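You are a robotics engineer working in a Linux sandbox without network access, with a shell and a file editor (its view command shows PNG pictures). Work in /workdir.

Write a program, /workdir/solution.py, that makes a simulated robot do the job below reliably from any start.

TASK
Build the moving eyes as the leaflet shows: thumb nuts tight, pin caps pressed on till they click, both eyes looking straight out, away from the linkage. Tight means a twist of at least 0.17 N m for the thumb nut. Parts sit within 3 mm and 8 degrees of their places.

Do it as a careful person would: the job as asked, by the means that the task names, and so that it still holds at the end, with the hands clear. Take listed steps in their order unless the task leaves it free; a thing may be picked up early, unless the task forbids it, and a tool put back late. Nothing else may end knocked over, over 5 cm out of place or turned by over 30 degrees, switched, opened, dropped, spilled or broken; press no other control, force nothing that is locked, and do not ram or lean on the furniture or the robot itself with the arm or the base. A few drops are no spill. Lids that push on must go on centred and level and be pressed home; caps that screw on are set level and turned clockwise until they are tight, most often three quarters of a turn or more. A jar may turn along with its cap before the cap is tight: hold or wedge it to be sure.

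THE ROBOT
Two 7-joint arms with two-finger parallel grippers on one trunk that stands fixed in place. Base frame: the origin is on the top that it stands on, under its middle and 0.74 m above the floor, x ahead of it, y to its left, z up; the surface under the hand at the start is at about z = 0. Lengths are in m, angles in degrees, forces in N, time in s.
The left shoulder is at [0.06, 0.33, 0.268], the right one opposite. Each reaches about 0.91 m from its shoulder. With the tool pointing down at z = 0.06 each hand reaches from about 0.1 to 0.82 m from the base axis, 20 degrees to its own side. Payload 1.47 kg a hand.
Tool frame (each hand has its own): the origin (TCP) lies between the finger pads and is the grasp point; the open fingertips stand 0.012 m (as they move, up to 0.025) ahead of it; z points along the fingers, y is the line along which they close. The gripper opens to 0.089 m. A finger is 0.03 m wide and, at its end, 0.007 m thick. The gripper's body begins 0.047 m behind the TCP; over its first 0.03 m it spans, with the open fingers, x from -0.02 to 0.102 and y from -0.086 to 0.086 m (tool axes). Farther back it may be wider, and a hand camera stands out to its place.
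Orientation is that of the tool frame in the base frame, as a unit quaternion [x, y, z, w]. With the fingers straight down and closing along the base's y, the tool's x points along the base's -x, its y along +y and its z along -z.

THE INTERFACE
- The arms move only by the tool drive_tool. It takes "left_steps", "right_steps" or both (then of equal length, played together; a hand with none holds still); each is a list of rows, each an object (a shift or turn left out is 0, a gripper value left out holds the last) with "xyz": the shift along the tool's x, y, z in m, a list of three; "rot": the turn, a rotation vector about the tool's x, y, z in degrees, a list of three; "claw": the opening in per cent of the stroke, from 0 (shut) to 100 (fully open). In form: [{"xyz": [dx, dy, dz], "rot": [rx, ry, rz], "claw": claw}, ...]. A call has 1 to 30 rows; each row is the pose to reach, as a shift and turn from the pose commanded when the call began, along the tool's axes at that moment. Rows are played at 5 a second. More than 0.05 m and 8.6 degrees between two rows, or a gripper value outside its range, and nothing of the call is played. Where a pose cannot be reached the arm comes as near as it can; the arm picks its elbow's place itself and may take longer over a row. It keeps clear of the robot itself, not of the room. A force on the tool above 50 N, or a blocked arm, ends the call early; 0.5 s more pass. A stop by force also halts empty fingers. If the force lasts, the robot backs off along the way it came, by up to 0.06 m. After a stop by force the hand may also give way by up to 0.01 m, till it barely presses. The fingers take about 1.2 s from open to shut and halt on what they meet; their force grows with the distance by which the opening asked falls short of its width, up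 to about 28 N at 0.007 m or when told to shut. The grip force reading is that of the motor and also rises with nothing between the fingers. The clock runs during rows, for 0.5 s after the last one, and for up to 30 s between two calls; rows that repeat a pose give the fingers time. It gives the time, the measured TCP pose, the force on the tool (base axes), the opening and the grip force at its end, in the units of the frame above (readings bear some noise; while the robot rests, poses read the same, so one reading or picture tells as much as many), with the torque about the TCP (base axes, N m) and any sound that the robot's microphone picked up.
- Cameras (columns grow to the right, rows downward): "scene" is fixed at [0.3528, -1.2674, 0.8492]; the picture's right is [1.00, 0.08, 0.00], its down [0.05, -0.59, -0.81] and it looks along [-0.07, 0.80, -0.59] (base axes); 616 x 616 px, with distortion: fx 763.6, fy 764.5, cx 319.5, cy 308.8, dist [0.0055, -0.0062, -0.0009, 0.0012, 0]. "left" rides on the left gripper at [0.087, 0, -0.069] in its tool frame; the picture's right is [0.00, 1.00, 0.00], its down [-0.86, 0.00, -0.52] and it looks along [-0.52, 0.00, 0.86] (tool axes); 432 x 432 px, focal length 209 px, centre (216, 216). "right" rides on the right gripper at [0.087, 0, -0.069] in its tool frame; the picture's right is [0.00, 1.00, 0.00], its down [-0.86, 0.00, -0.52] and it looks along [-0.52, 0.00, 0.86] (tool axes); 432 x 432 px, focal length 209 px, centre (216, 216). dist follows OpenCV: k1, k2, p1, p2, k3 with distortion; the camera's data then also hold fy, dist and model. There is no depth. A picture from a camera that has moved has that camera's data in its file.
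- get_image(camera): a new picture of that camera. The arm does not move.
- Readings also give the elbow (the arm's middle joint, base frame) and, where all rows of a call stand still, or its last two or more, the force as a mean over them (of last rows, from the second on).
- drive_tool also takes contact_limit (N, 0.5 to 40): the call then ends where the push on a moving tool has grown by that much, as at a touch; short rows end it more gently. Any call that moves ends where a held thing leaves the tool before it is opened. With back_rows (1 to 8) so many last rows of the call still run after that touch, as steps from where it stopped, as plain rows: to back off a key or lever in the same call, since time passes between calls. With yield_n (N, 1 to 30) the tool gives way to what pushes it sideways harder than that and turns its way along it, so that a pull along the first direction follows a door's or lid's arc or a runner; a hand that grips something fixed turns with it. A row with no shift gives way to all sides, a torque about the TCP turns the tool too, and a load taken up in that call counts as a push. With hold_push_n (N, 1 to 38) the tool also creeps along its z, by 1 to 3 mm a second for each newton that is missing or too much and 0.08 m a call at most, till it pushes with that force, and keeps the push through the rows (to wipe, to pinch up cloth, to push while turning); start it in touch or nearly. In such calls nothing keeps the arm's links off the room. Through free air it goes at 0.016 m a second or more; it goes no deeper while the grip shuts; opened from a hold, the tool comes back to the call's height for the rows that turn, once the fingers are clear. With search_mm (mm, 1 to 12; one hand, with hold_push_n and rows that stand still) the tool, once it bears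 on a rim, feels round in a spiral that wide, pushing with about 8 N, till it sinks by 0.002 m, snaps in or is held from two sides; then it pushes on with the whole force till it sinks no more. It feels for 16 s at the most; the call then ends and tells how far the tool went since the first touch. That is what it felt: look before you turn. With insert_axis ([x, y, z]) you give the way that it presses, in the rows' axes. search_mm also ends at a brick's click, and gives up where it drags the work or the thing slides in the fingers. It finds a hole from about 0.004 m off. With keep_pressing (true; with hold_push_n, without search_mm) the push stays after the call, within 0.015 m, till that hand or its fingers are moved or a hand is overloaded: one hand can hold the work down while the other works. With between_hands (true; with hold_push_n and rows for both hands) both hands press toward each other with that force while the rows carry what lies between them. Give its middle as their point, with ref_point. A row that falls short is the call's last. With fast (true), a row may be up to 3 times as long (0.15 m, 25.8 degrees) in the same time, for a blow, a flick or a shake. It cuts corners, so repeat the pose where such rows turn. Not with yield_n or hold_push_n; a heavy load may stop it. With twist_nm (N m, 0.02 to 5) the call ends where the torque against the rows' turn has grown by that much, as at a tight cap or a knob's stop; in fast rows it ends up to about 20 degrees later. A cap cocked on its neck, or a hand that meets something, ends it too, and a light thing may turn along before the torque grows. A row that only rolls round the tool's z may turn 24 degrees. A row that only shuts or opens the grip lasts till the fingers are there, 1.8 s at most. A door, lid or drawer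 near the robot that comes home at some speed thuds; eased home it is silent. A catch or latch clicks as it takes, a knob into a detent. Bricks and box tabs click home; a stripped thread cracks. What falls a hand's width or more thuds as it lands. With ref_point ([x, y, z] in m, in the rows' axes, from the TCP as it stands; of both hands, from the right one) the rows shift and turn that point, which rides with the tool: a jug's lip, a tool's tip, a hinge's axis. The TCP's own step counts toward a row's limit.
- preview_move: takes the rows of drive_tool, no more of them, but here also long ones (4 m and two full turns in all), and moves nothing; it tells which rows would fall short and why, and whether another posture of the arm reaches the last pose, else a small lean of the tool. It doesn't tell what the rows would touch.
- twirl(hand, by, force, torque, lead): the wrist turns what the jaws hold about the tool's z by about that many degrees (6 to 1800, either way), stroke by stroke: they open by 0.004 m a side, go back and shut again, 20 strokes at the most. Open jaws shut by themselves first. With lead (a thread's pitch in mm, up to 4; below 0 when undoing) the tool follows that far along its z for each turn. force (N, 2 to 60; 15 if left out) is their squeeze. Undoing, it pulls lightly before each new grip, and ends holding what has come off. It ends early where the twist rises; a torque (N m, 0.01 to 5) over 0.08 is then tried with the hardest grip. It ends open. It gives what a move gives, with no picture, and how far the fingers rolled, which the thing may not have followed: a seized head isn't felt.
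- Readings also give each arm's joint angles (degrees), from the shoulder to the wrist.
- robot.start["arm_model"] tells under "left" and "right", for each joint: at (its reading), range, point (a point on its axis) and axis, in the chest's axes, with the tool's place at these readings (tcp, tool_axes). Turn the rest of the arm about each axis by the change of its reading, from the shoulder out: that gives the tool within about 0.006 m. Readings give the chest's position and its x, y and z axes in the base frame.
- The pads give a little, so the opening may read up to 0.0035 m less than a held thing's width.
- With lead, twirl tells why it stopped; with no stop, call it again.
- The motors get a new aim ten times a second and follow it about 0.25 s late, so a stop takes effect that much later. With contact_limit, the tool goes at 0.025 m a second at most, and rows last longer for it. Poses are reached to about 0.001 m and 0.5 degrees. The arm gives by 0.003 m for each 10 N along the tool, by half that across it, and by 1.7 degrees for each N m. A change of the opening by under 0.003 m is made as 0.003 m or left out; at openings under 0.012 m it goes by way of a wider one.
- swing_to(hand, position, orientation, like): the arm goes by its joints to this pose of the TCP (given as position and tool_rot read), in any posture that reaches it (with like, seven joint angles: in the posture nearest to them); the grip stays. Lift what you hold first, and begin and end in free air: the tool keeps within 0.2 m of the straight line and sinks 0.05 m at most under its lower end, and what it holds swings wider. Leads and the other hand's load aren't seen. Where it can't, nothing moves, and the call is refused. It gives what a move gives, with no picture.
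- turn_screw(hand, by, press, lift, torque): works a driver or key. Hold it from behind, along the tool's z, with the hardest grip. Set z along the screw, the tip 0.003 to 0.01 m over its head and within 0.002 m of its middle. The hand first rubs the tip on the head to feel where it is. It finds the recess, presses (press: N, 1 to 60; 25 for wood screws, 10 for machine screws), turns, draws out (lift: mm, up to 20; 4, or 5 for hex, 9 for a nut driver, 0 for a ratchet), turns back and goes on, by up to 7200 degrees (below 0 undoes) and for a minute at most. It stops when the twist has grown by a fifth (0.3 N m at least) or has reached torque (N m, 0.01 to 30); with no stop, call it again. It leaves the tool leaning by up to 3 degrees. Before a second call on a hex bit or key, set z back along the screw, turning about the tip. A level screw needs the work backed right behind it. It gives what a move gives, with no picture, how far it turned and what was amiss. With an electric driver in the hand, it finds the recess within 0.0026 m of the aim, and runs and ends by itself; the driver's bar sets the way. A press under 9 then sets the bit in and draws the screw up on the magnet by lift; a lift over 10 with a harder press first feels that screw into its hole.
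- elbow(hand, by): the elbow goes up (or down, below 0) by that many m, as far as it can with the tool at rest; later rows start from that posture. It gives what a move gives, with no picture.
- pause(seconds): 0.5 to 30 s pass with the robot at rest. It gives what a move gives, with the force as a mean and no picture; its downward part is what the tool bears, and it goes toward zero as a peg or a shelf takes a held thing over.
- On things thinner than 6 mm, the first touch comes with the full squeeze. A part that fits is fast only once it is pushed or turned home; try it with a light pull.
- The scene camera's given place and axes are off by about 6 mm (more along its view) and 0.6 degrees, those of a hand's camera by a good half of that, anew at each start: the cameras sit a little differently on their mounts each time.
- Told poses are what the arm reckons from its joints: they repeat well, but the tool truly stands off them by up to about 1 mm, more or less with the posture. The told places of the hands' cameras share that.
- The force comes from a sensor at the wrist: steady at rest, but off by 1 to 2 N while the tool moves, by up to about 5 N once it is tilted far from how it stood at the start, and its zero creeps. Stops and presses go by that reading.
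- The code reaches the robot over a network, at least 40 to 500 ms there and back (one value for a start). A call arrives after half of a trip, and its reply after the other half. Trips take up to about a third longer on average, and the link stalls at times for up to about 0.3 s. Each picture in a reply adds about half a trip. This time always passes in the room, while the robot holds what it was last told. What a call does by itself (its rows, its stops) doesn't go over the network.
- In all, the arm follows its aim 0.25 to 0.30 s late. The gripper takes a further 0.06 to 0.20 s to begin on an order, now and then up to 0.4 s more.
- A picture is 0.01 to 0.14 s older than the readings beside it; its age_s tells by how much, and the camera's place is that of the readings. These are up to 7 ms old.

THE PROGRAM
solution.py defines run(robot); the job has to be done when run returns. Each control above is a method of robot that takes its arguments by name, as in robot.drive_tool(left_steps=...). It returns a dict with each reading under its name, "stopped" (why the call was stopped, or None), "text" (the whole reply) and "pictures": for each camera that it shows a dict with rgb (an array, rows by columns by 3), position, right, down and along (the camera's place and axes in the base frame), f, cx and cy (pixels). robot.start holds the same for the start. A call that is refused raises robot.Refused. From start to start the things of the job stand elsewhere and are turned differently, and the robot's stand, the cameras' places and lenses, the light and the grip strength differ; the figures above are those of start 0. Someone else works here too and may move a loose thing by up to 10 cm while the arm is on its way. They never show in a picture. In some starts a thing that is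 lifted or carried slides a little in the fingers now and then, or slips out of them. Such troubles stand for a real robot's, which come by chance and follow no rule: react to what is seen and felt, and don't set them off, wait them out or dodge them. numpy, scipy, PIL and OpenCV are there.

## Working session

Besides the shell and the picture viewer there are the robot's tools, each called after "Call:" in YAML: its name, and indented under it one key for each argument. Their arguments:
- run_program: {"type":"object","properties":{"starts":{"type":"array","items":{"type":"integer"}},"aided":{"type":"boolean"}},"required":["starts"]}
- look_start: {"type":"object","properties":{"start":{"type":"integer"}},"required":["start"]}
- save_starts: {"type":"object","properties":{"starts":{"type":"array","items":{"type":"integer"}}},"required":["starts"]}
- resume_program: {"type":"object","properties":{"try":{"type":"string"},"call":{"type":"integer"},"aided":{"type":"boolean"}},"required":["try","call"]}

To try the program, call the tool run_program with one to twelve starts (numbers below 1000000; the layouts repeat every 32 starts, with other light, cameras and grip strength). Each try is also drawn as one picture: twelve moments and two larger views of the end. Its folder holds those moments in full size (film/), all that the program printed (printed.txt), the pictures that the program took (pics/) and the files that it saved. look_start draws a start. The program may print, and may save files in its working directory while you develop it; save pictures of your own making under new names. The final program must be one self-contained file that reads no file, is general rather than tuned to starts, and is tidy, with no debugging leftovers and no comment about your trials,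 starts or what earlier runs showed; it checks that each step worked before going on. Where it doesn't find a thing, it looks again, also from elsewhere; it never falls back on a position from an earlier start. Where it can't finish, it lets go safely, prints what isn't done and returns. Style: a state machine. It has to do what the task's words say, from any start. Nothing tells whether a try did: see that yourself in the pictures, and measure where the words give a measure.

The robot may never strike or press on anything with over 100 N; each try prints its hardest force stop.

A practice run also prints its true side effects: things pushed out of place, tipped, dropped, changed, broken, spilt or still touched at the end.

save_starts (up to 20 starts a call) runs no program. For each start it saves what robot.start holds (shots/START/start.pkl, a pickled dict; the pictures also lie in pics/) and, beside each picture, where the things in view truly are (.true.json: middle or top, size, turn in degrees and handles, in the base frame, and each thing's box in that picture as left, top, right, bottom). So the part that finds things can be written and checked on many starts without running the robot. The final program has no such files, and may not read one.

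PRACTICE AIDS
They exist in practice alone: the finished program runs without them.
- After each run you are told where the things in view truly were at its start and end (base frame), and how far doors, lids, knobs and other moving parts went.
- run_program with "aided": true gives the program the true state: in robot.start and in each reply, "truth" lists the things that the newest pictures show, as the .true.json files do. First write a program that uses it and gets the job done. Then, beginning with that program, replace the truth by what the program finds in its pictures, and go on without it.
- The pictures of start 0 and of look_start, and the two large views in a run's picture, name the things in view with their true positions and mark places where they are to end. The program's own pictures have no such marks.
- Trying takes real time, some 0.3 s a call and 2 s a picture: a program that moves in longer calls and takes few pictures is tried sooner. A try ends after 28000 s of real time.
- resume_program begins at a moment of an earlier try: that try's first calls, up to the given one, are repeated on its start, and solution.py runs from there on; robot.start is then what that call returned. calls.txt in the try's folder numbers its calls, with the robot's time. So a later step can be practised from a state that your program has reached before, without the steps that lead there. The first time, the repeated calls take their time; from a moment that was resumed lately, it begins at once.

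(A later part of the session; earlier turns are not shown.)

```bash
cd /workdir; cat src/d_models.py src/e_vision.py
```

```text
# ---------------------------------------------------------------- the hand and the foot of the camera pole

POLE_FOOT = (Shape([cylinder(-3, 0, 54, 0, 42), box(-40, 45, -30, 30, 42, 72), box(-110, 70, -25, 25, 72, 96)]), np.eye(4))


def finger_reach(width):
    """How far the fingertips stand ahead of the TCP at an opening."""
    return float(np.interp(width, np.array([0, 15, 28, 40, 60, 75, 89]) * MM,
                           np.array([24.4, 25.2, 25.0, 24.1, 21.2, 17.5, 12.3]) * MM))


def slab(half, outline):
    """The hull of an outline in the tool's y and z, so thick to each side."""
    return Hull([(x, y, z) for x in (-half, half) for y, z in outline])


@functools.lru_cache(maxsize=None)
def finger_shape(width):
    """The fingers and their links in the tool's frame, at an opening in mm."""
    tip, inner, knee = finger_reach(width * MM) / MM, width / 2, (52 + 0.42 * width, -35 - 0.33 * width)
    parts = ((16, rectangle(inner - 0.3, inner + 7.3, tip - 41, tip + 0.5)),
             (9, rectangle(inner, inner + 14, tip - 42, tip - 10)),
             (14.5, [(inner, tip - 39), (inner + 16, tip - 39), (inner + 16, tip - 50), (30, -52), (8, -52)]),
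             (10, [(inner + 15, tip - 41), (inner + 28, tip - 54), (inner + 15, tip - 62)]),
             (8, [(inner + 28, tip - 54), knee, (52, -52 - 0.4 * width), (inner + 15, tip - 62)]))
    return Shape([slab(half, np.array(outline) * (side, 1)) for half, outline in parts for side in (1, -1)])


@functools.lru_cache(maxsize=None)
def hand_points(width):
    """Points all over the edges of the gripper, its camera and the wrist, in the tool's frame."""
    solids = [Prism(rectangle(-24, 24, -51, 51, 9), -75, -46), Prism(rectangle(-29, 29, -52, 52, 10), -90, -75),
              Prism(rectangle(-37, 37, -52, 52, 16), -160, -90), Prism(circle(0, 0, 47, 12), -295, -160),
              box(72, 115, -18, 18, -105, -60), box(30, 90, -7, 7, -135, -90), box(-58, -28, -20, 20, -125, -78)]
    return np.vstack([solid.wire(10 * MM) for solid in solids] + [solid.wire(6 * MM) for solid in finger_shape(width).solids])


# ---------------------------------------------------------------- the kit (sizes in mm)

PLATE_TOP = 9
PIVOTS = ((-72.5, -56.5), (7.5, -56.5))
STUDS = ((85.5, 8.5), (85.5, 68.5))
CRADLE = (61.5, 38.5)
SHAFT_X, CRANK_THROW, LEVER_HALF = -24, 13, 22.5


def plate_shape():
    top, walls = PLATE_TOP, ((20, 23, 21, 56), (20, 43, 21, 24), (20, 43, 53, 56),
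                             (100, 103, 21, 56), (76.5, 103, 21, 24), (76.5, 103, 53, 56))
    return Shape([box(-112.5, 112.5, -86.5, 86.5, 4, top, side=0.3, foot=0.2), box(-95.3, 30.4, -18.45, -6.6, top, 27),
                  box(-104.6, -32.9, 43.8, 79.4, top, 27, top=0.5, side=0.3, foot=0.3),
                  *(box(*wall, top, 16.3, top=0.6, side=0.3, foot=0.3) for wall in walls),
                  *(cylinder(*pivot, 3, top, 43.5, top=0.5, foot=0.3) for pivot in PIVOTS),
                  *(cylinder(*stud, 3, top, 46.5, top=0.5, foot=0.3) for stud in STUDS)])


def pin(x, z0, z1):
    return cylinder(x, 0, 2.45, z0, z1 - 0.7, foot=0.4)


def hole(x, radius, z):
    """The rim of a hole, in a top face or, at z = 0, in the foot."""
    return mark(level(circle(x, 0, radius, 16), z), UP if z else -UP)


def bar(spacing, width, radius, *extras):
    """A flat bar with a hole at each end."""
    half = (spacing + width) / 2
    return Shape([box(-half, half, -width / 2, width / 2, 0, 8, corner=2), *extras],
                 [hole(side * spacing / 2, radius, z) for side in (1, -1) for z in (0, 8)])


def eye_ring(x, radius):
    return mark(np.insert(circle(0, 14.3, radius), 0, x, axis=1) * MM, np.array([1.0, 0, 0]), 1.5)


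@dataclasses.dataclass(eq=False)
class Kind:
    """A kind of part, upright in a frame at the middle of its foot."""
    name: str
    count: int
    shape: Shape
    paint: tuple            # its two tints, and its least and most lightness, against the table's
    width: float            # between the fingers
    tips: float             # height of the fingertips over its foot
    entry: float            # how far it goes down over its pins or into its seat
    like: tuple = (0,)      # turns after which it is the same
    round: bool = False     # it can be gripped from any side
    holds: tuple = (0,)     # where along x it can be gripped
    proud: float = 0.0      # how far over its place it stops until it is screwed or pressed home

    @property
    def height(self):
        return self.shape.corners[:, 2].max()

    def middle(self):
        """About where its weight lies."""
        hulls = [ConvexHull(solid.corners) for solid in self.shape.solids]
        return np.average([(hull.min_bound + hull.max_bound) / 2 for hull in hulls], 0, [hull.volume for hull in hulls])

    @property
    def radius(self):
        return np.linalg.norm(self.shape.corners[:, :2], axis=1).max()


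ANY_TURN = tuple(range(0, 360, 15))
PLATE = plate_shape()
MOTOR = Kind("gear motor", 1, Shape([
    RoundedBox((-38, -14, 0), (8, 14, 22.2), 2.5), RoundedBox((8, -13.9, 0), (37.9, 13.9, 22), 2.6),
    cylinder(SHAFT_X, 0, 9, 21, 24.2, top=0.5, side=0, foot=0),
    box(SHAFT_X - 4, SHAFT_X + 4, -2.6, 2.6, 24.2, 32.5, top=2, side=1.5, foot=1)]), (0.07, 0.26, -0.5, 0.8), 28, 9.5, 7.5, holds=(-4,))
STRAP = Kind("motor strap", 1, bar(60, 18, 3.7), (0, -0.01, -0.3, 1.5), 18, 1.8, 16, like=(0, 180))
NUT = Kind("thumb nut", 2, Shape([cylinder(0, 0, 12.45, 4.8, 13.2), cylinder(0, 0, 6, 0, 4.8, top=0, side=0.3, foot=0.3)],
                                 [hole(0, 3, 13.2), hole(0, 3, 0)]), (0.11, 0.4, -0.9, 1.2), 24.8, 4.5, 8, like=ANY_TURN, round=True, proud=4.3)
SPACER = Kind("spacer", 2, Shape([cylinder(0, 0, 9, 0, 18)], [hole(0, 3.9, 18), hole(0, 3.9, 0)]), (0.01, 0.04, -0.1, 0.9), 18, 5, 35, like=ANY_TURN, round=True)
LEVER = Kind("eye lever", 2, Shape([box(-31.5, 31.5, -9, 9, 0, 10, corner=2.5), box(-29.5, -15.5, -7, 7, 10, 19),
                                    pin(LEVER_HALF, 10, 26)]), (-0.14, -0.28, -0.6, 0.4), 18, 1.8, 17, holds=(-8,))
CRANK = Kind("crank wheel", 1, Shape([cylinder(0, 0, 19, 0, 11.8), pin(CRANK_THROW, 11.8, 28)], [hole(0, 3.5, 0)]), (0.32, 0.4, -0.5, 0.5), 38, 1.8, 9, round=True)
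TIE = Kind("tie bar", 1, bar(80, 16, 3.2, pin(0, 8, 24)), (0.38, 0.24, -0.6, 0.4), 16, 1.8, 16, like=(0, 180))
LINK = Kind("link", 1, bar(79.2, 14, 3.1), (-0.27, 0.08, -0.5, 0.4), 14, 1.8, 16, like=(0, 180), holds=(20, -20))
CAP = Kind("pin cap", 4, Shape([cylinder(0, 0, 6.95, 0, 11, top=0.5), cylinder(0, 0, 5.1, 11, 13, side=0, foot=0)], [hole(0, 2.5, 0)]),
           (0, 0, -1.5, -0.15), 14, 6, 8, like=ANY_TURN, round=True, proud=1.8)
EYE = Kind("eyeball", 2, Shape([Ball(14.3, 20)], [eye_ring(17.1, 10.9), eye_ring(19.8, 4.65), hole(0, 14, 0), mark(level(rectangle(-7.3, 7.3, -7.3, 7.3), 0), -UP, 1.5)]), (0.01, 0.05, 0.05, 0.9), 40, 6, 9, round=True)
KINDS = (MOTOR, STRAP, NUT, SPACER, LEVER, CRANK, TIE, LINK, CAP, EYE)


@dataclasses.dataclass(eq=False)
class Step:
    """A part's place: on one point, or across two, each given as (what bears it, x, y) in that thing's frame."""
    name: str
    kind: Kind
    z: float
    points: list
    turn: float = 0.0       # against what bears it


STEPS = (
    Step("motor", MOTOR, 9, [("plate", *CRADLE)]),
    Step("strap", STRAP, 31, [("plate", *stud) for stud in STUDS]),
    Step("first nut", NUT, 39, [("plate", *STUDS[0])]),
    Step("second nut", NUT, 39, [("plate", *STUDS[1])]),
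    Step("first spacer", SPACER, 9, [("plate", *PIVOTS[0])]),
    Step("second spacer", SPACER, 9, [("plate", *PIVOTS[1])]),
    Step("first lever", LEVER, 27, [("plate", PIVOTS[0][0], PIVOTS[0][1] + LEVER_HALF)], 90),
    Step("second lever", LEVER, 27, [("plate", PIVOTS[1][0], PIVOTS[1][1] + LEVER_HALF)], 90),
    Step("crank", CRANK, 33, [("motor", SHAFT_X, 0)], -90),
    Step("tie bar", TIE, 37, [("first lever", LEVER_HALF, 0), ("second lever", LEVER_HALF, 0)]),
    Step("link", LINK, 45, [("tie bar", 0, 0), ("crank", CRANK_THROW, 0)]),
    Step("first lever's cap", CAP, 45.3, [("first lever", LEVER_HALF, 0)]),
    Step("second lever's cap", CAP, 45.3, [("second lever", LEVER_HALF, 0)]),
    Step("tie bar's cap", CAP, 53.3, [("tie bar", 0, 0)]),
    Step("crank's cap", CAP, 53.3, [("crank", CRANK_THROW, 0)]),
    Step("first eye", EYE, 37, [("first lever", -LEVER_HALF, 0)], 180),
    Step("second eye", EYE, 37, [("second lever", -LEVER_HALF, 0)], 180),
)


# ---------------------------------------------------------------- pictures and edge fitting

GRIPPER_ROW = 352
EDGE_CONTRAST = 0.035


def grown(mask, pixels):
    disc = cv2.getStructuringElement(cv2.MORPH_ELLIPSE, (2 * pixels + 1,) * 2)
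    return cv2.dilate(mask.astype(np.uint8), disc) > 0


class View:
    """A picture from a hand camera, with the camera's pose and what the fingers hide."""

    def __init__(self, picture, hand, tool, mount, width, robot):
        self.rgb = picture["rgb"]
        self.f, self.centre = picture["f"], np.array([picture["cx"], picture["cy"]]) - 0.5
        self.hand, self.tool, self.mount, self.width, self.robot = hand, tool, mount, width, robot
        red, green, blue = np.log(self.rgb.astype(np.float32) + 20).transpose(2, 0, 1)
        light = cv2.GaussianBlur((red + green + blue) / 3, (0, 0), 0.6)
        tints = cv2.GaussianBlur(np.dstack([0.6 * (red - green), 0.6 * ((red + green) / 2 - blue)]), (0, 0), 0.8)
        self.colour = np.dstack([light, tints])

    @property
    def camera(self):
        return self.tool @ self.mount

    @property
    def eye(self):
        return self.camera[:3, 3]

    def pixels(self, local):
        """Pixels of points in the camera's frame."""
        return self.centre + self.f * local[..., :2] / np.maximum(local[..., 2:], 1e-3)

    def project(self, points):
        return self.pixels(carry(inverse(self.camera), points))

    def rays(self, pixels):
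        xy = (np.asarray(pixels, float) - self.centre) / self.f
        return np.concatenate([xy, np.ones_like(xy[..., :1])], -1) @ self.camera[:3, :3].T

    def on_level(self, pixels, z):
        rays = self.rays(pixels)
        return self.eye + rays * ((z - self.eye[2]) / np.minimum(rays[..., 2:], -1e-3))

    def inside(self, pixels, border=3):
        u, v = pixels[..., 0], pixels[..., 1]
        return (u > border) & (v > border) & (u < self.rgb.shape[1] - 1 - border) & (v < GRIPPER_ROW)

    def sample(self, image, pixels):
        pixels = np.asarray(pixels, np.float32)
        rows = pixels.reshape(-1, pixels.shape[-2], 2)
        values = cv2.remap(image, rows, None, cv2.INTER_LINEAR, borderMode=cv2.BORDER_REPLICATE)
        return values.reshape(pixels.shape[:-1] + image.shape[2:])

    def slopes(self):
        """Per pixel, the colour gradient's square: along columns less along rows, mixed term, and sum."""
        dx = cv2.Sobel(self.colour, cv2.CV_32F, 1, 0, scale=1 / 8)
        dy = cv2.Sobel(self.colour, cv2.CV_32F, 0, 1, scale=1 / 8)
        return np.dstack([(dx * dx - dy * dy).sum(2), 2 * (dx * dy).sum(2), (dx * dx + dy * dy).sum(2)])

    def grain(self):
        """Per pixel, the edge's direction as cosine and sine of twice its angle, scaled by its clearness."""
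        slopes = cv2.GaussianBlur(self.slopes, (0, 0), 0.8)
        return slopes[..., :2] / (slopes[..., 2:] + EDGE_CONTRAST ** 2)

    def cover(self, shape, T, grow=0):
        """A mask of the pixels that a shape covers, grown by so many pixels."""
        mask = np.zeros(self.rgb.shape[:2], np.uint8)
        for solid in shape.solids:
            local = carry(inverse(self.camera) @ T, solid.corners)
            if local[:, 2].min() < 0.01:
                front, back = local[local[:, 2] > 0.01], local[local[:, 2] <= 0.01]
                cuts = [a + (b - a) * (a[2] - 0.01) / (a[2] - b[2]) for a in front for b in back]
                local = np.vstack([front, *cuts])
            if len(local):
                cv2.fillConvexPoly(mask, cv2.convexHull(np.round(self.pixels(local) * 4).astype(np.int32)), 1, shift=2)
        return grown(mask, grow)

    def blocked(self):
        """A mask of the pixels that the robot itself may cover."""
        rows, columns = np.mgrid[:self.rgb.shape[0]:2, :self.rgb.shape[1]:2]
        rays = self.rays(np.dstack([columns, rows]))
        rays /= np.linalg.norm(rays, axis=2, keepdims=True)
        offsets = self.robot[0] - self.eye
        along = rays @ offsets.T
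        hit = ((along > 0) & ((offsets ** 2).sum(1) - along ** 2 < (self.robot[1] + 4 * MM) ** 2)).any(2)
        mask = cv2.resize((hit | (rows >= GRIPPER_ROW)).astype(np.uint8), self.rgb.shape[1::-1], interpolation=cv2.INTER_NEAREST)
        return (mask > 0) | self.cover(finger_shape(round(self.width / MM)), self.tool, 3) | self.cover(*POLE_FOOT, 2)

    def unhidden(self, points, others=()):
        """Which points are in the picture and not behind the fingers or the other (shape, pose)s."""
        seen = self.inside(self.project(points))
        for shape, T in [(finger_shape(round(self.width / MM)), self.tool), *others]:
            back = inverse(T)
            if seen.any():
                seen[seen] = ~shape.hides(carry(back, self.eye), carry(back, points[seen]), 0.3 * MM)
        return seen


def visible_edges(view, shape, T, others=()):
    """The edge samples of a shape at pose T that show in a view."""
    eye = carry(inverse(T), view.eye)
    samples = shape.samples(eye)
    samples = samples[shape.facing(samples, eye)]
    samples = samples[view.unhidden(carry(T, samples[:, :3]), others)]
    return samples[~shape.hides(eye, samples[:, :3], -0.12 * MM)]


def edge_geometry(view, samples, T):
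    """Camera-frame points, pixels, unit normals in the picture and weights of edge samples."""
    to_camera = inverse(view.camera) @ T
    local = carry(to_camera, samples[:, :3])
    pixels = view.pixels(local)
    along = view.pixels(local + samples[:, 3:6] @ to_camera[:3, :3].T) - pixels
    length = np.linalg.norm(along, axis=1) + 1e-9
    normals = np.c_[-along[:, 1], along[:, 0]] / length[:, None]
    return local, pixels, normals, samples[:, 12] * np.minimum(length / 3, 1.0)


def edge_profiles(view, samples, T, reach):
    """Looks across each edge, so many pixels far, for the picture's edges.

    Returns per sample a row of offsets in pixels, how clearly an edge shows at each (0 to 1),
    the offset's rates by a step of the shape and by a step of the camera, and a weight.
    """
    local, pixels, normals, weights = edge_geometry(view, samples, T)
    offsets = np.arange(-reach - 1.0, reach + 1.01, 0.5)
    across = pixels[:, None] + offsets[:, None] * normals[:, None]
    aside = np.c_[normals[:, 1], -normals[:, 0]][:, None]
    profile = sum(view.sample(view.colour, across + k * aside) for k in (-1, 0, 1)) / 3
    slope = np.linalg.norm(profile[:, 2:] - profile[:, :-2], axis=2)
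    before, here, after = slope[:, :-2], slope[:, 1:-1], slope[:, 2:]
    clear = here ** 2 / (here ** 2 + EDGE_CONTRAST ** 2) * ((here >= before) & (here > after))
    found = offsets[2:-2] + np.clip(0.25 * (before - after) / np.minimum(before - 2 * here + after, -1e-9), -0.25, 0.25)
    rate = np.c_[normals, -(normals * local[:, :2]).sum(1) / local[:, 2]] * (view.f / local[:, 2:])
    own = rate @ (inverse(view.camera) @ T)[:3, :3]
    return found, clear, np.c_[own, np.cross(samples[:, :3], own)], -np.c_[rate, np.cross(local, rate)], weights


def match_edges(view, samples, T, reach):
    """As edge_profiles, with only the likeliest edge for each sample."""
    found, clear, *rest = edge_profiles(view, samples, T, reach)
    pick = np.arange(len(found)), (clear * np.exp(-(found / (reach + 0.5)) ** 2)).argmax(1)
    return found[pick], clear[pick], *rest


def robust(offsets, reach):
    return 1 / (1 + (offsets / max(0.45, 0.3 * reach)) ** 2) ** 2


def spread(x, y, z, roll, pitch, yaw):
    """Standard deviations of a pose, from mm and degrees."""
    return np.r_[np.array([x, y, z]) * MM, np.radians([roll, pitch, yaw])]


def step_between(A, B):
    shift, turn = difference(A, B)
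    return np.r_[shift, np.radians(turn)]


def best_shift(views, samples, T, sigma, prior):
    """The small level shift at which the most edges coincide with the picture's; it tells close, parallel edges apart."""
    ticks = np.linspace(-2.5, 2.5, 15) * min(np.linalg.norm(view.eye - T[:3, 3]) / view.f for view in views)
    shifts = np.array(list(itertools.product(ticks, ticks)))
    scores = -0.5 * (((shifts + step_between(prior, T)[:2]) / sigma[:2]) ** 2).sum(1)
    bins = np.arange(-4, 4.1, 0.25)
    for view, seen in zip(views, samples):
        if len(seen):
            found, clear, J, _, weights = edge_profiles(view, seen[::1 + len(seen) // 500], T, 4)
            table = (clear[..., None] * np.exp(-((found[..., None] - bins) / 0.7) ** 2)).max(1)
            index = np.clip(np.round((shifts @ J[:, :2].T - bins[0]) / 0.25), 0, len(bins) - 1).astype(int)
            scores += table[np.arange(len(table)), index] @ weights
    return flat(*shifts[scores.argmax()])


def fit(views, shape, guess, sigma, others=(), prior=None):
    """Refines a pose by the edges in the views; returns it and the share of edges found."""
    T, prior, support = guess, guess if prior is None else prior, 0.0
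    for count, reach in enumerate((4, 3, 2, 1.5, 1.5, 1.5)):
        if count in (0, 3):
            samples = [visible_edges(view, shape, T, others) for view in views]
        if count == 3:
            T = T @ best_shift(views, samples, T, sigma, prior)
        normal = np.diag(1 / sigma ** 2)
        pull = -normal @ step_between(prior, T)
        found = total = 0.0
        for view, seen in zip(views, samples):
            if len(seen):
                offsets, clear, J, _, weights = match_edges(view, seen, T, reach)
                w = weights * clear * robust(offsets, reach)
                normal += (J.T * w) @ J
                pull += (J.T * w) @ offsets
                found += (weights * clear * np.exp(-(offsets / 1.2) ** 2)).sum()
                total += weights.sum()
        T = T @ nudge(np.linalg.solve(normal, pull))
        support = found / (total + 1.0)
    return T, support


def sweep(views, shape, T, span, step, turns=(0,), others=()):
    """Tries a pose at level shifts within a span and at some turns; returns the best and its score."""
    ticks = np.arange(-round(span / step), round(span / step) + 1) * step
    shifts = np.array([(x, y, 0) for x in ticks for y in ticks])
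    best = T, -1.0
    for turn in turns:
        posed = flat(*T[:3, 3], turn) @ pose(axes=T[:3, :3])
        scores, total = np.zeros(len(shifts)), 3.0
        for view in views:
            samples = visible_edges(view, shape, posed, others)
            samples = samples[::1 + len(samples) // 400]
            if len(samples):
                local, _, (nx, ny), weights = (part.T if k == 2 else part for k, part in enumerate(edge_geometry(view, samples, posed)))
                grain = view.sample(view.grain, view.pixels(local + (shifts @ view.camera[:3, :3])[:, None]))
                scores += grain[..., 0] @ (weights * (nx * nx - ny * ny)) + grain[..., 1] @ (weights * 2 * nx * ny)
                total += weights.sum()
        if scores.max() / total > best[1]:
            best = pose(shifts[scores.argmax()]) @ posed, scores.max() / total
    return best
```

```bash
cd /workdir; cat src/f_room.py src/g_rig.py src/h_motion.py
```

```text
# ---------------------------------------------------------------- the room

BOARD_LEAN = 61.0


def corner_points(views):
    """Points in space at the corners of the first view's picture, by matching in the others."""
    first = views[0]
    grey = first.colour[..., 0]
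    rows, columns = np.mgrid[:grey.shape[0], :grey.shape[1]]
    far = first.eye + 0.4 * first.rays(np.dstack([columns, rows])[::4, ::4].reshape(-1, 2))
    free = first.unhidden(far).reshape(grey[::4, ::4].shape).astype(np.uint8)
    free = cv2.erode(cv2.resize(free, grey.shape[::-1], interpolation=cv2.INTER_NEAREST), np.ones((13, 13), np.uint8))
    corners = cv2.goodFeaturesToTrack(grey, 500, 0.003, 5, mask=free, blockSize=5)
    if corners is None:
        return np.zeros((0, 3))
    corners = corners[:, 0]
    patches = corners[:, None] + np.mgrid[-4:5, -4:5].reshape(2, -1).T

    def normalised(values):
        values = values - values.mean(-1, keepdims=True)
        return values / np.sqrt((values ** 2).sum(-1, keepdims=True) + 0.01)

    wanted, rays = normalised(first.sample(grey, patches)), first.rays(patches)
    depths = 1 / np.linspace(1 / 0.75, 1 / 0.11, 200)
    likeness = np.array([np.min([(wanted * normalised(view.sample(view.colour[..., 0].copy(),
                                                                   view.project(first.eye + depth * rays)))).sum(1)
                                 for view in views[1:]], axis=0) for depth in depths])
    best = likeness.argmax(0)
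    rival = np.where(np.abs(np.arange(len(depths))[:, None] - best) > 12, likeness, -1).max(0)
    good = (likeness.max(0) > 0.85) & (likeness.max(0) > rival + 0.1)
    points = first.eye + depths[best, None] * first.rays(corners)
    return points[good & (points[:, 2] > 0.025) & (points[:, 2] < 0.27)]


def leaning_plane(points, yaws, tolerance):
    """The floor frame of the plane that the leaflets lean in (y points behind them), and how many points lie in it."""
    best = None, 0
    for yaw in yaws if len(points) else ():
        behind = carry(flat(yaw=yaw), (0, 1, 0))
        feet = np.sort(points @ behind - points[:, 2] / math.tan(math.radians(BOARD_LEAN)))
        counts = np.searchsorted(feet, feet + 2 * tolerance) - np.arange(len(feet))
        first, count = counts.argmax(), counts.max()
        if count > best[1]:
            best = flat(*(behind * feet[first:first + count].mean()), yaw=yaw), count
    return best


BOARD_HEIGHT = 305
WALL_BEHIND = 185


def board_shape(start, end):
    """A leaflet from start to end (mm) along its foot, with its stand, in the floor frame."""
    run, rise = BOARD_HEIGHT * math.cos(math.radians(BOARD_LEAN)), BOARD_HEIGHT * math.sin(math.radians(BOARD_LEAN))
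    return Shape([Hull([(x, y, z) for x in (start, end) for y, z in ((-2, 0), (run, rise + 2), (run + 3, rise), (run + 3, 0))])])


def wall_shape():
    return Shape([Hull(list(itertools.product((-2000, 2000), (WALL_BEHIND, 1000), (0, 2000))))])


# ---------------------------------------------------------------- the robot

STROKE = 0.089
NOMINAL_MOUNT = pose((0.0867, 0, -0.0694), np.array([[0, 1, 0], unit([-0.856, 0, -0.517]), unit([-0.517, 0, 0.856])]).T)


class Trouble(Exception):
    """A step did not go as planned; the job takes stock and tries again."""


class NoWay(Trouble):
    """A hand cannot be brought to a pose."""

    def __init__(self, hand, goal):
        super().__init__(f"the {hand} hand has no way to {np.round(goal[:3, 3], 3)}")
        self.hand, self.goal = hand, goal


def other(hand):
    return HANDS[1 - HANDS.index(hand)]


def between(A, B, step=0.04, turn=8.0):
    """Evenly spaced poses from after A to B."""
    shift, vector = difference(A, B)
    count = max(1, math.ceil(np.linalg.norm(shift) / step), math.ceil(np.linalg.norm(vector) / turn))
    return [A @ nudge(np.r_[shift, np.radians(vector)] * k / count) for k in range(1, count + 1)]


class Rig:
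    """The robot's controls, in terms of poses in the base frame."""

    def __init__(self, robot):
        self.robot, self.state = robot, robot.start
        chest = pose(robot.start["chest position"], np.array(robot.start["chest axes"]).T)
        self.arms = {hand: Kinematics(robot.start["arm_model"][hand], chest) for hand in HANDS}
        self.mounts = {hand: NOMINAL_MOUNT for hand in HANDS}

    def tool(self, hand):
        return pose(self.state[hand + "_position"], Rotation.from_quat(self.state[hand + "_tool_rot"]).as_matrix())

    def joints(self, hand):
        return np.array(self.state[hand + "_joint angles"], float)

    def width(self, hand):
        return self.state[hand + "_grip_width"]

    def force(self, hand):
        return np.array(self.state[hand + "_ft_force"], float)

    def call(self, control, **arguments):
        try:
            self.state = getattr(self.robot, control)(**arguments)
        except self.robot.Refused as refusal:
            raise Trouble(f"{control} was refused: {refusal}") from refusal
        return self.state

    def rows(self, hand, poses):
        """Rows for drive_tool, with turns that run on evenly past half a round."""
        tool, rows, last = self.tool(hand), [], np.zeros(3)
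        for T in poses:
            shift, turn = difference(tool, T)
            last = min(turn, turn - 360 * unit(turn), key=lambda vector: np.linalg.norm(vector - last))
            rows.append({"xyz": shift.tolist(), "rot": last.tolist()})
        return rows

    def drive(self, hand, rows, **options):
        return self.call("drive_tool", **{hand + "_steps": rows}, **options)

    def follow(self, hand, poses, rest=2):
        """Moves through free air along closely spaced poses and comes to rest at the last."""
        for first in range(0, len(poses), 19):
            part = poses[first:first + 19]
            path = [self.tool(hand), *between(self.tool(hand), part[0], 0.048, 8.4), *part[1:]]
            rows = self.rows(hand, path[1:] + part[-1:] * (rest if first + 19 >= len(poses) else 0))
            stopped = self.drive(hand, rows[:30])["stopped"] or ""
            distance, angle = apart(self.tool(hand), part[-1])
            if "left the tool" in stopped:
                raise Trouble(f"the part slipped out of the {hand} hand")
            if stopped or distance > 0.012 or angle > 4:
                if stopped:
                    reached = np.argmin([np.dot(apart(self.tool(hand), T), (1, 0.005)) for T in path])
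                    self.drive(hand, self.rows(hand, between(self.tool(hand), path[max(reached - 1, 0)], 0.02)))
                raise NoWay(hand, poses[-1])

    def line(self, hand, T, step=0.04, rest=2):
        self.follow(hand, between(self.tool(hand), T, step), rest)

    def in_reach(self, hand, poses):
        """Asks the robot whether it could move along these poses from where it stands."""
        keep = np.unique(np.linspace(0, len(poses) - 1, 30).round().astype(int))
        try:
            reply = self.robot.preview_move(**{hand + "_steps": self.rows(hand, [poses[k] for k in keep])})
        except self.robot.Refused:
            return False
        return "fall short" not in reply["text"]

    def grip(self, hand, width):
        return self.drive(hand, [{"claw": float(np.clip(100 * width / STROKE, 0, 100))}])

    def view_of(self, hand, picture):
        axes = Rotation.from_matrix(np.array([picture[name] for name in ("right", "down", "along")]).T).as_matrix()
        tool = pose(self.tool(hand)[:3, 3], axes @ NOMINAL_MOUNT[:3, :3].T)
        return View(picture, hand, tool, self.mounts[hand], self.width(hand), self.spheres(without=hand))

    def look(self, hand):
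        return self.view_of(hand, self.robot.get_image(camera=hand)["pictures"][hand])

    def spheres(self, without):
        """The whole robot as spheres, but for the forearm and gripper of one hand."""
        parts = [POLE, *self.arms[other(without)].spheres(self.joints(other(without))),
                 self.arms[without].spheres(self.joints(without))[0]]
        return tuple(np.concatenate(column) for column in zip(*parts))


# ---------------------------------------------------------------- free-air motion

LAST_JOINT_ROOM = 12
VIA_HEIGHTS = (0.0, 0.09, 0.125, 0.17, 0.24, 0.33)


def joined(*sets):
    """Several sets of spheres as one."""
    return tuple(np.concatenate(column) for column in zip(*sets))


def thinned(corners, step=0.044, turn=8.0):
    """The way through these corners, in as few poses as the limits of a row allow."""
    dense = [T for a, b in zip(corners, corners[1:]) for T in between(a, b, step / 4, turn / 4)]
    poses = [corners[0]]
    for T, after in zip(dense, dense[1:]):
        distance, angle = apart(poses[-1], after)
        if distance > step or angle > turn:
            poses.append(T)
    return poses[1:] + [corners[-1]]


def hand_gap(T, width, things, load=()):
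    """The least gap between a hand at pose T, with the points of its load, and some (shape, pose)s."""
    points = carry(T, np.vstack([hand_points(round(width / MM)), np.reshape(load, (-1, 3))]))
    low, high = points.min(0) - 0.05, points.max(0) + 0.05
    gap = 0.05
    for shape, place in things:
        corners = carry(place, shape.corners)
        if (corners.max(0) > low).all() and (corners.min(0) < high).all():
            near = points[points[:, 2] < corners[:, 2].max() + gap]
            gap = min(gap, shape.distance(carry(inverse(place), near)).min(initial=1.0))
    return gap


class Mover:
    """Plans and drives ways that keep a hand, its load and its arm off what stands around."""

    def __init__(self, rig):
        self.rig = rig
        self.room = []
        self.clutter = []
        self.loads = {hand: np.zeros((0, 3)) for hand in HANDS}

    def standing(self, hand):
        return joined(POLE, *self.rig.arms[hand].spheres(self.rig.joints(hand)))

    def column(self, hand):
        """The parts of an arm that cannot get out of the way, and the camera pole."""
        centres, radii = self.rig.arms[hand].spheres(self.rig.joints(hand))[0]
        return joined(POLE, (centres[:5], radii[:5]))

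    def arm_gap(self, hand, joints, rival):
        """The least gap between an arm and the room, itself and a rival set of spheres."""
        inner, outer = self.rig.arms[hand].spheres(joints)
        gaps = [gap_between((inner[0][:6], inner[1][:6]), (outer[0][3:], outer[1][3:])),
                gap_between(joined(inner, outer), rival)]
        centres, radii = np.vstack([inner[0][6:], outer[0][:6]]), np.r_[inner[1][6:], outer[1][:6]]
        gaps += [(shape.distance(carry(inverse(place), centres)) - radii).min() for shape, place in self.room]
        return min(gaps)

    def ease(self, hand, T):
        """How easily the arm takes a pose: from 1 down to 0, and 0 where it cannot."""
        arm = self.rig.arms[hand]
        joints = arm.solve(T)
        if joints is None:
            return 0.0
        spare = arm.limits[6, 1] - abs(joints[6]) - LAST_JOINT_ROOM
        gap = self.arm_gap(hand, joints, self.column(other(hand)))
        return float(np.clip(min(arm.slack(joints) / 20, spare / 25, gap / 0.04), 0, 1))

    def via(self, hand, T, height, drawn):
        """The pose lifted to a height and, if drawn, brought to an easy distance from the arm's base."""
        radius, bearing = self.rig.arms[hand].polar(carry(T, (0, 0, -0.25)))
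        shift = np.clip(radius, 0.34, 0.52) - radius if drawn else 0.0
        bearing = math.radians(bearing)
        return flat(shift * math.cos(bearing), shift * math.sin(bearing), max(0.0, height - T[2, 3])) @ T

    def sweep(self, hand, first, last, radius):
        """Poses from first to last by an even turn of the joints, at midway that far out if a radius is given."""
        arm = self.rig.arms[hand]
        stations = [arm.track(self.rig.joints(hand), first, steps=20), arm.solve(last)]
        if stations[0] is None or stations[1] is None:
            return None
        if radius:
            halfway = (stations[0] + stations[1]) / 2
            middle = arm.chain(halfway)[0]
            middle[:3, 3] = carry(flat(*arm.shoulder[:2], max(first[2, 3], last[2, 3]), arm.polar(middle[:3, 3])[1]),
                                  (radius, 0, 0))
            stations.insert(1, arm.track(halfway, middle, steps=20))
            if stations[1] is None:
                return None
        poses = []
        for a, b in zip(stations, stations[1:]):
            count = math.ceil(max(abs(b - a)[[0, 2, 6]].sum() / 12, abs(b - a).max() / 6, 1))
            poses += [arm.chain(a + (b - a) * k / count)[0] for k in range(1, count + 1)]
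        return poses

    def ways(self, hand, goal):
        """Yields ways to the goal as lists of poses, the direct and low ones first."""
        start = self.rig.tool(hand)
        distance, angle = apart(start, goal)
        if distance < 0.15 and angle < 100:
            yield between(start, goal)
        lowest = min(start[2, 3], goal[2, 3])
        for height in sorted({max(height, lowest) for height in VIA_HEIGHTS}):
            for drawn, radius, lift in ((False, 0, 0), (False, 0.3, 0), (False, 0.42, 0), (True, 0, 0), (True, 0.3, 0),
                                        (True, 0, 0.07), (True, 0.3, 0.07), (True, 0.42, 0.07)):
                first, last = self.via(hand, start, height, drawn), self.via(hand, goal, height, drawn)
                poses = self.sweep(hand, first, last, radius) if height > lowest or not lift else None
                if poses:
                    up, down = (raised(T, min(lift, via[2, 3] - T[2, 3])) for T, via in ((start, first), (goal, last)))
                    yield thinned([start, up, first, *poses, down, goal])

    def rehearse(self, hand, poses, rival):
        """The arm's joint angles along a way; None if it is out of reach or comes too near something."""
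        arm, course = self.rig.arms[hand], [self.rig.joints(hand)]
        width, load, ends = self.rig.width(hand), self.loads[hand], (self.rig.tool(hand), poses[-1])
        groups = [(things, margin, np.array([hand_gap(T, width, things, load) for T in ends]))
                  for things, margin in ((self.room, 0.022), (self.clutter, 0.015))]
        slack, gap = min(0.0, arm.slack(course[0]) - 1), min(0.0, self.arm_gap(hand, course[0], rival) - 2 * MM)
        for T in poses:
            joints = arm.track(course[-1], T)
            if joints is None or arm.slack(joints) < slack or abs(joints[6]) > arm.limits[6, 1] - 1:
                return None
            away = np.array([apart(T, end)[0] for end in ends])
            if self.arm_gap(hand, joints, rival) < gap or any(
                    hand_gap(T, width, things, load) < min(margin, *(gaps - 0.3 * abs(gaps) + 0.03 * away - MM))
                    for things, margin, gaps in groups):
                return None
            course.append(joints)
        return course

    def travel(self, hand, goal, onward=(), alone=False):
        """Takes the hand through free air to a pose from which it can go onward; unless alone, the other arm makes room."""
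        rival = self.standing(other(hand)) if alone else self.column(other(hand))
        for attempt in range(2):
            tries = 0
            for poses in self.ways(hand, goal):
                course = self.rehearse(hand, poses, rival)
                if course is None:
                    continue
                if (alone or self.make_room(hand, course)) and self.rig.in_reach(hand, [*poses, *onward]):
                    self.rig.follow(hand, poses)
                    self.raise_elbow(hand, 0.07)
                    return
                tries += 1
                if tries > 4:
                    break
            if attempt or not self.raise_elbow(hand, 0.02):
                raise NoWay(hand, [goal, *onward][-1])

    def make_room(self, hand, course):
        """Moves the other arm aside if it stands near this arm's course; tells whether the course is free."""
        swept = joined(*[part for joints in course[::2] + course[-1:] for part in self.rig.arms[hand].spheres(joints)])
        idle, arm = other(hand), self.rig.arms[other(hand)]
        gap = gap_between(joined(*arm.spheres(self.rig.joints(idle))), swept)
        if gap > 0.05:
            return True
        options = []
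        for T, spheres in self.waiting_poses(idle):
            room = gap_between(spheres, swept)
            if room > max(gap + 0.015, 0.01):
                options.append((min(room, 0.15) + 0.2 * min(abs(T[1, 3]), 0.55) - 0.1 * T[0, 3], T))
        for _, T in sorted(options, key=lambda option: -option[0])[:4]:
            try:
                self.travel(idle, T, alone=True)
                return True
            except NoWay:
                continue
        return gap > 0.005

    def waiting_poses(self, hand):
        """Yields folded, high poses of an arm, from facing inward round to where the room stops it."""
        arm, side = self.rig.arms[hand], 1 if hand == "left" else -1
        for height in (0.36, 0.52):
            for bearing in side * np.arange(-60, 101, 15):
                T = flat(*arm.shoulder[:2], 0, bearing) @ downward(0.29, 0, height, 180)
                joints = arm.solve(T)
                if hand_gap(T, STROKE, self.room) < 0.03 or self.arm_gap(hand, joints, POLE) < 0.005:
                    if side * bearing > -40:
                        break
                else:
                    yield T, joined(*arm.spheres(joints))

    def raise_elbow(self, hand, allowed):
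        """Brings an elbow that has drifted aside by more than allowed back upright; tells whether it did."""
        arm = self.rig.arms[hand]
        upright = arm.solve(self.rig.tool(hand))
        if upright is None:
            return False
        if np.linalg.norm(arm.chain(upright)[1][3] - arm.chain(self.rig.joints(hand))[1][3]) < allowed:
            return False
        try:
            self.rig.call("elbow", hand=hand, by=0.25)
        except Trouble:
            return False
        return True
```

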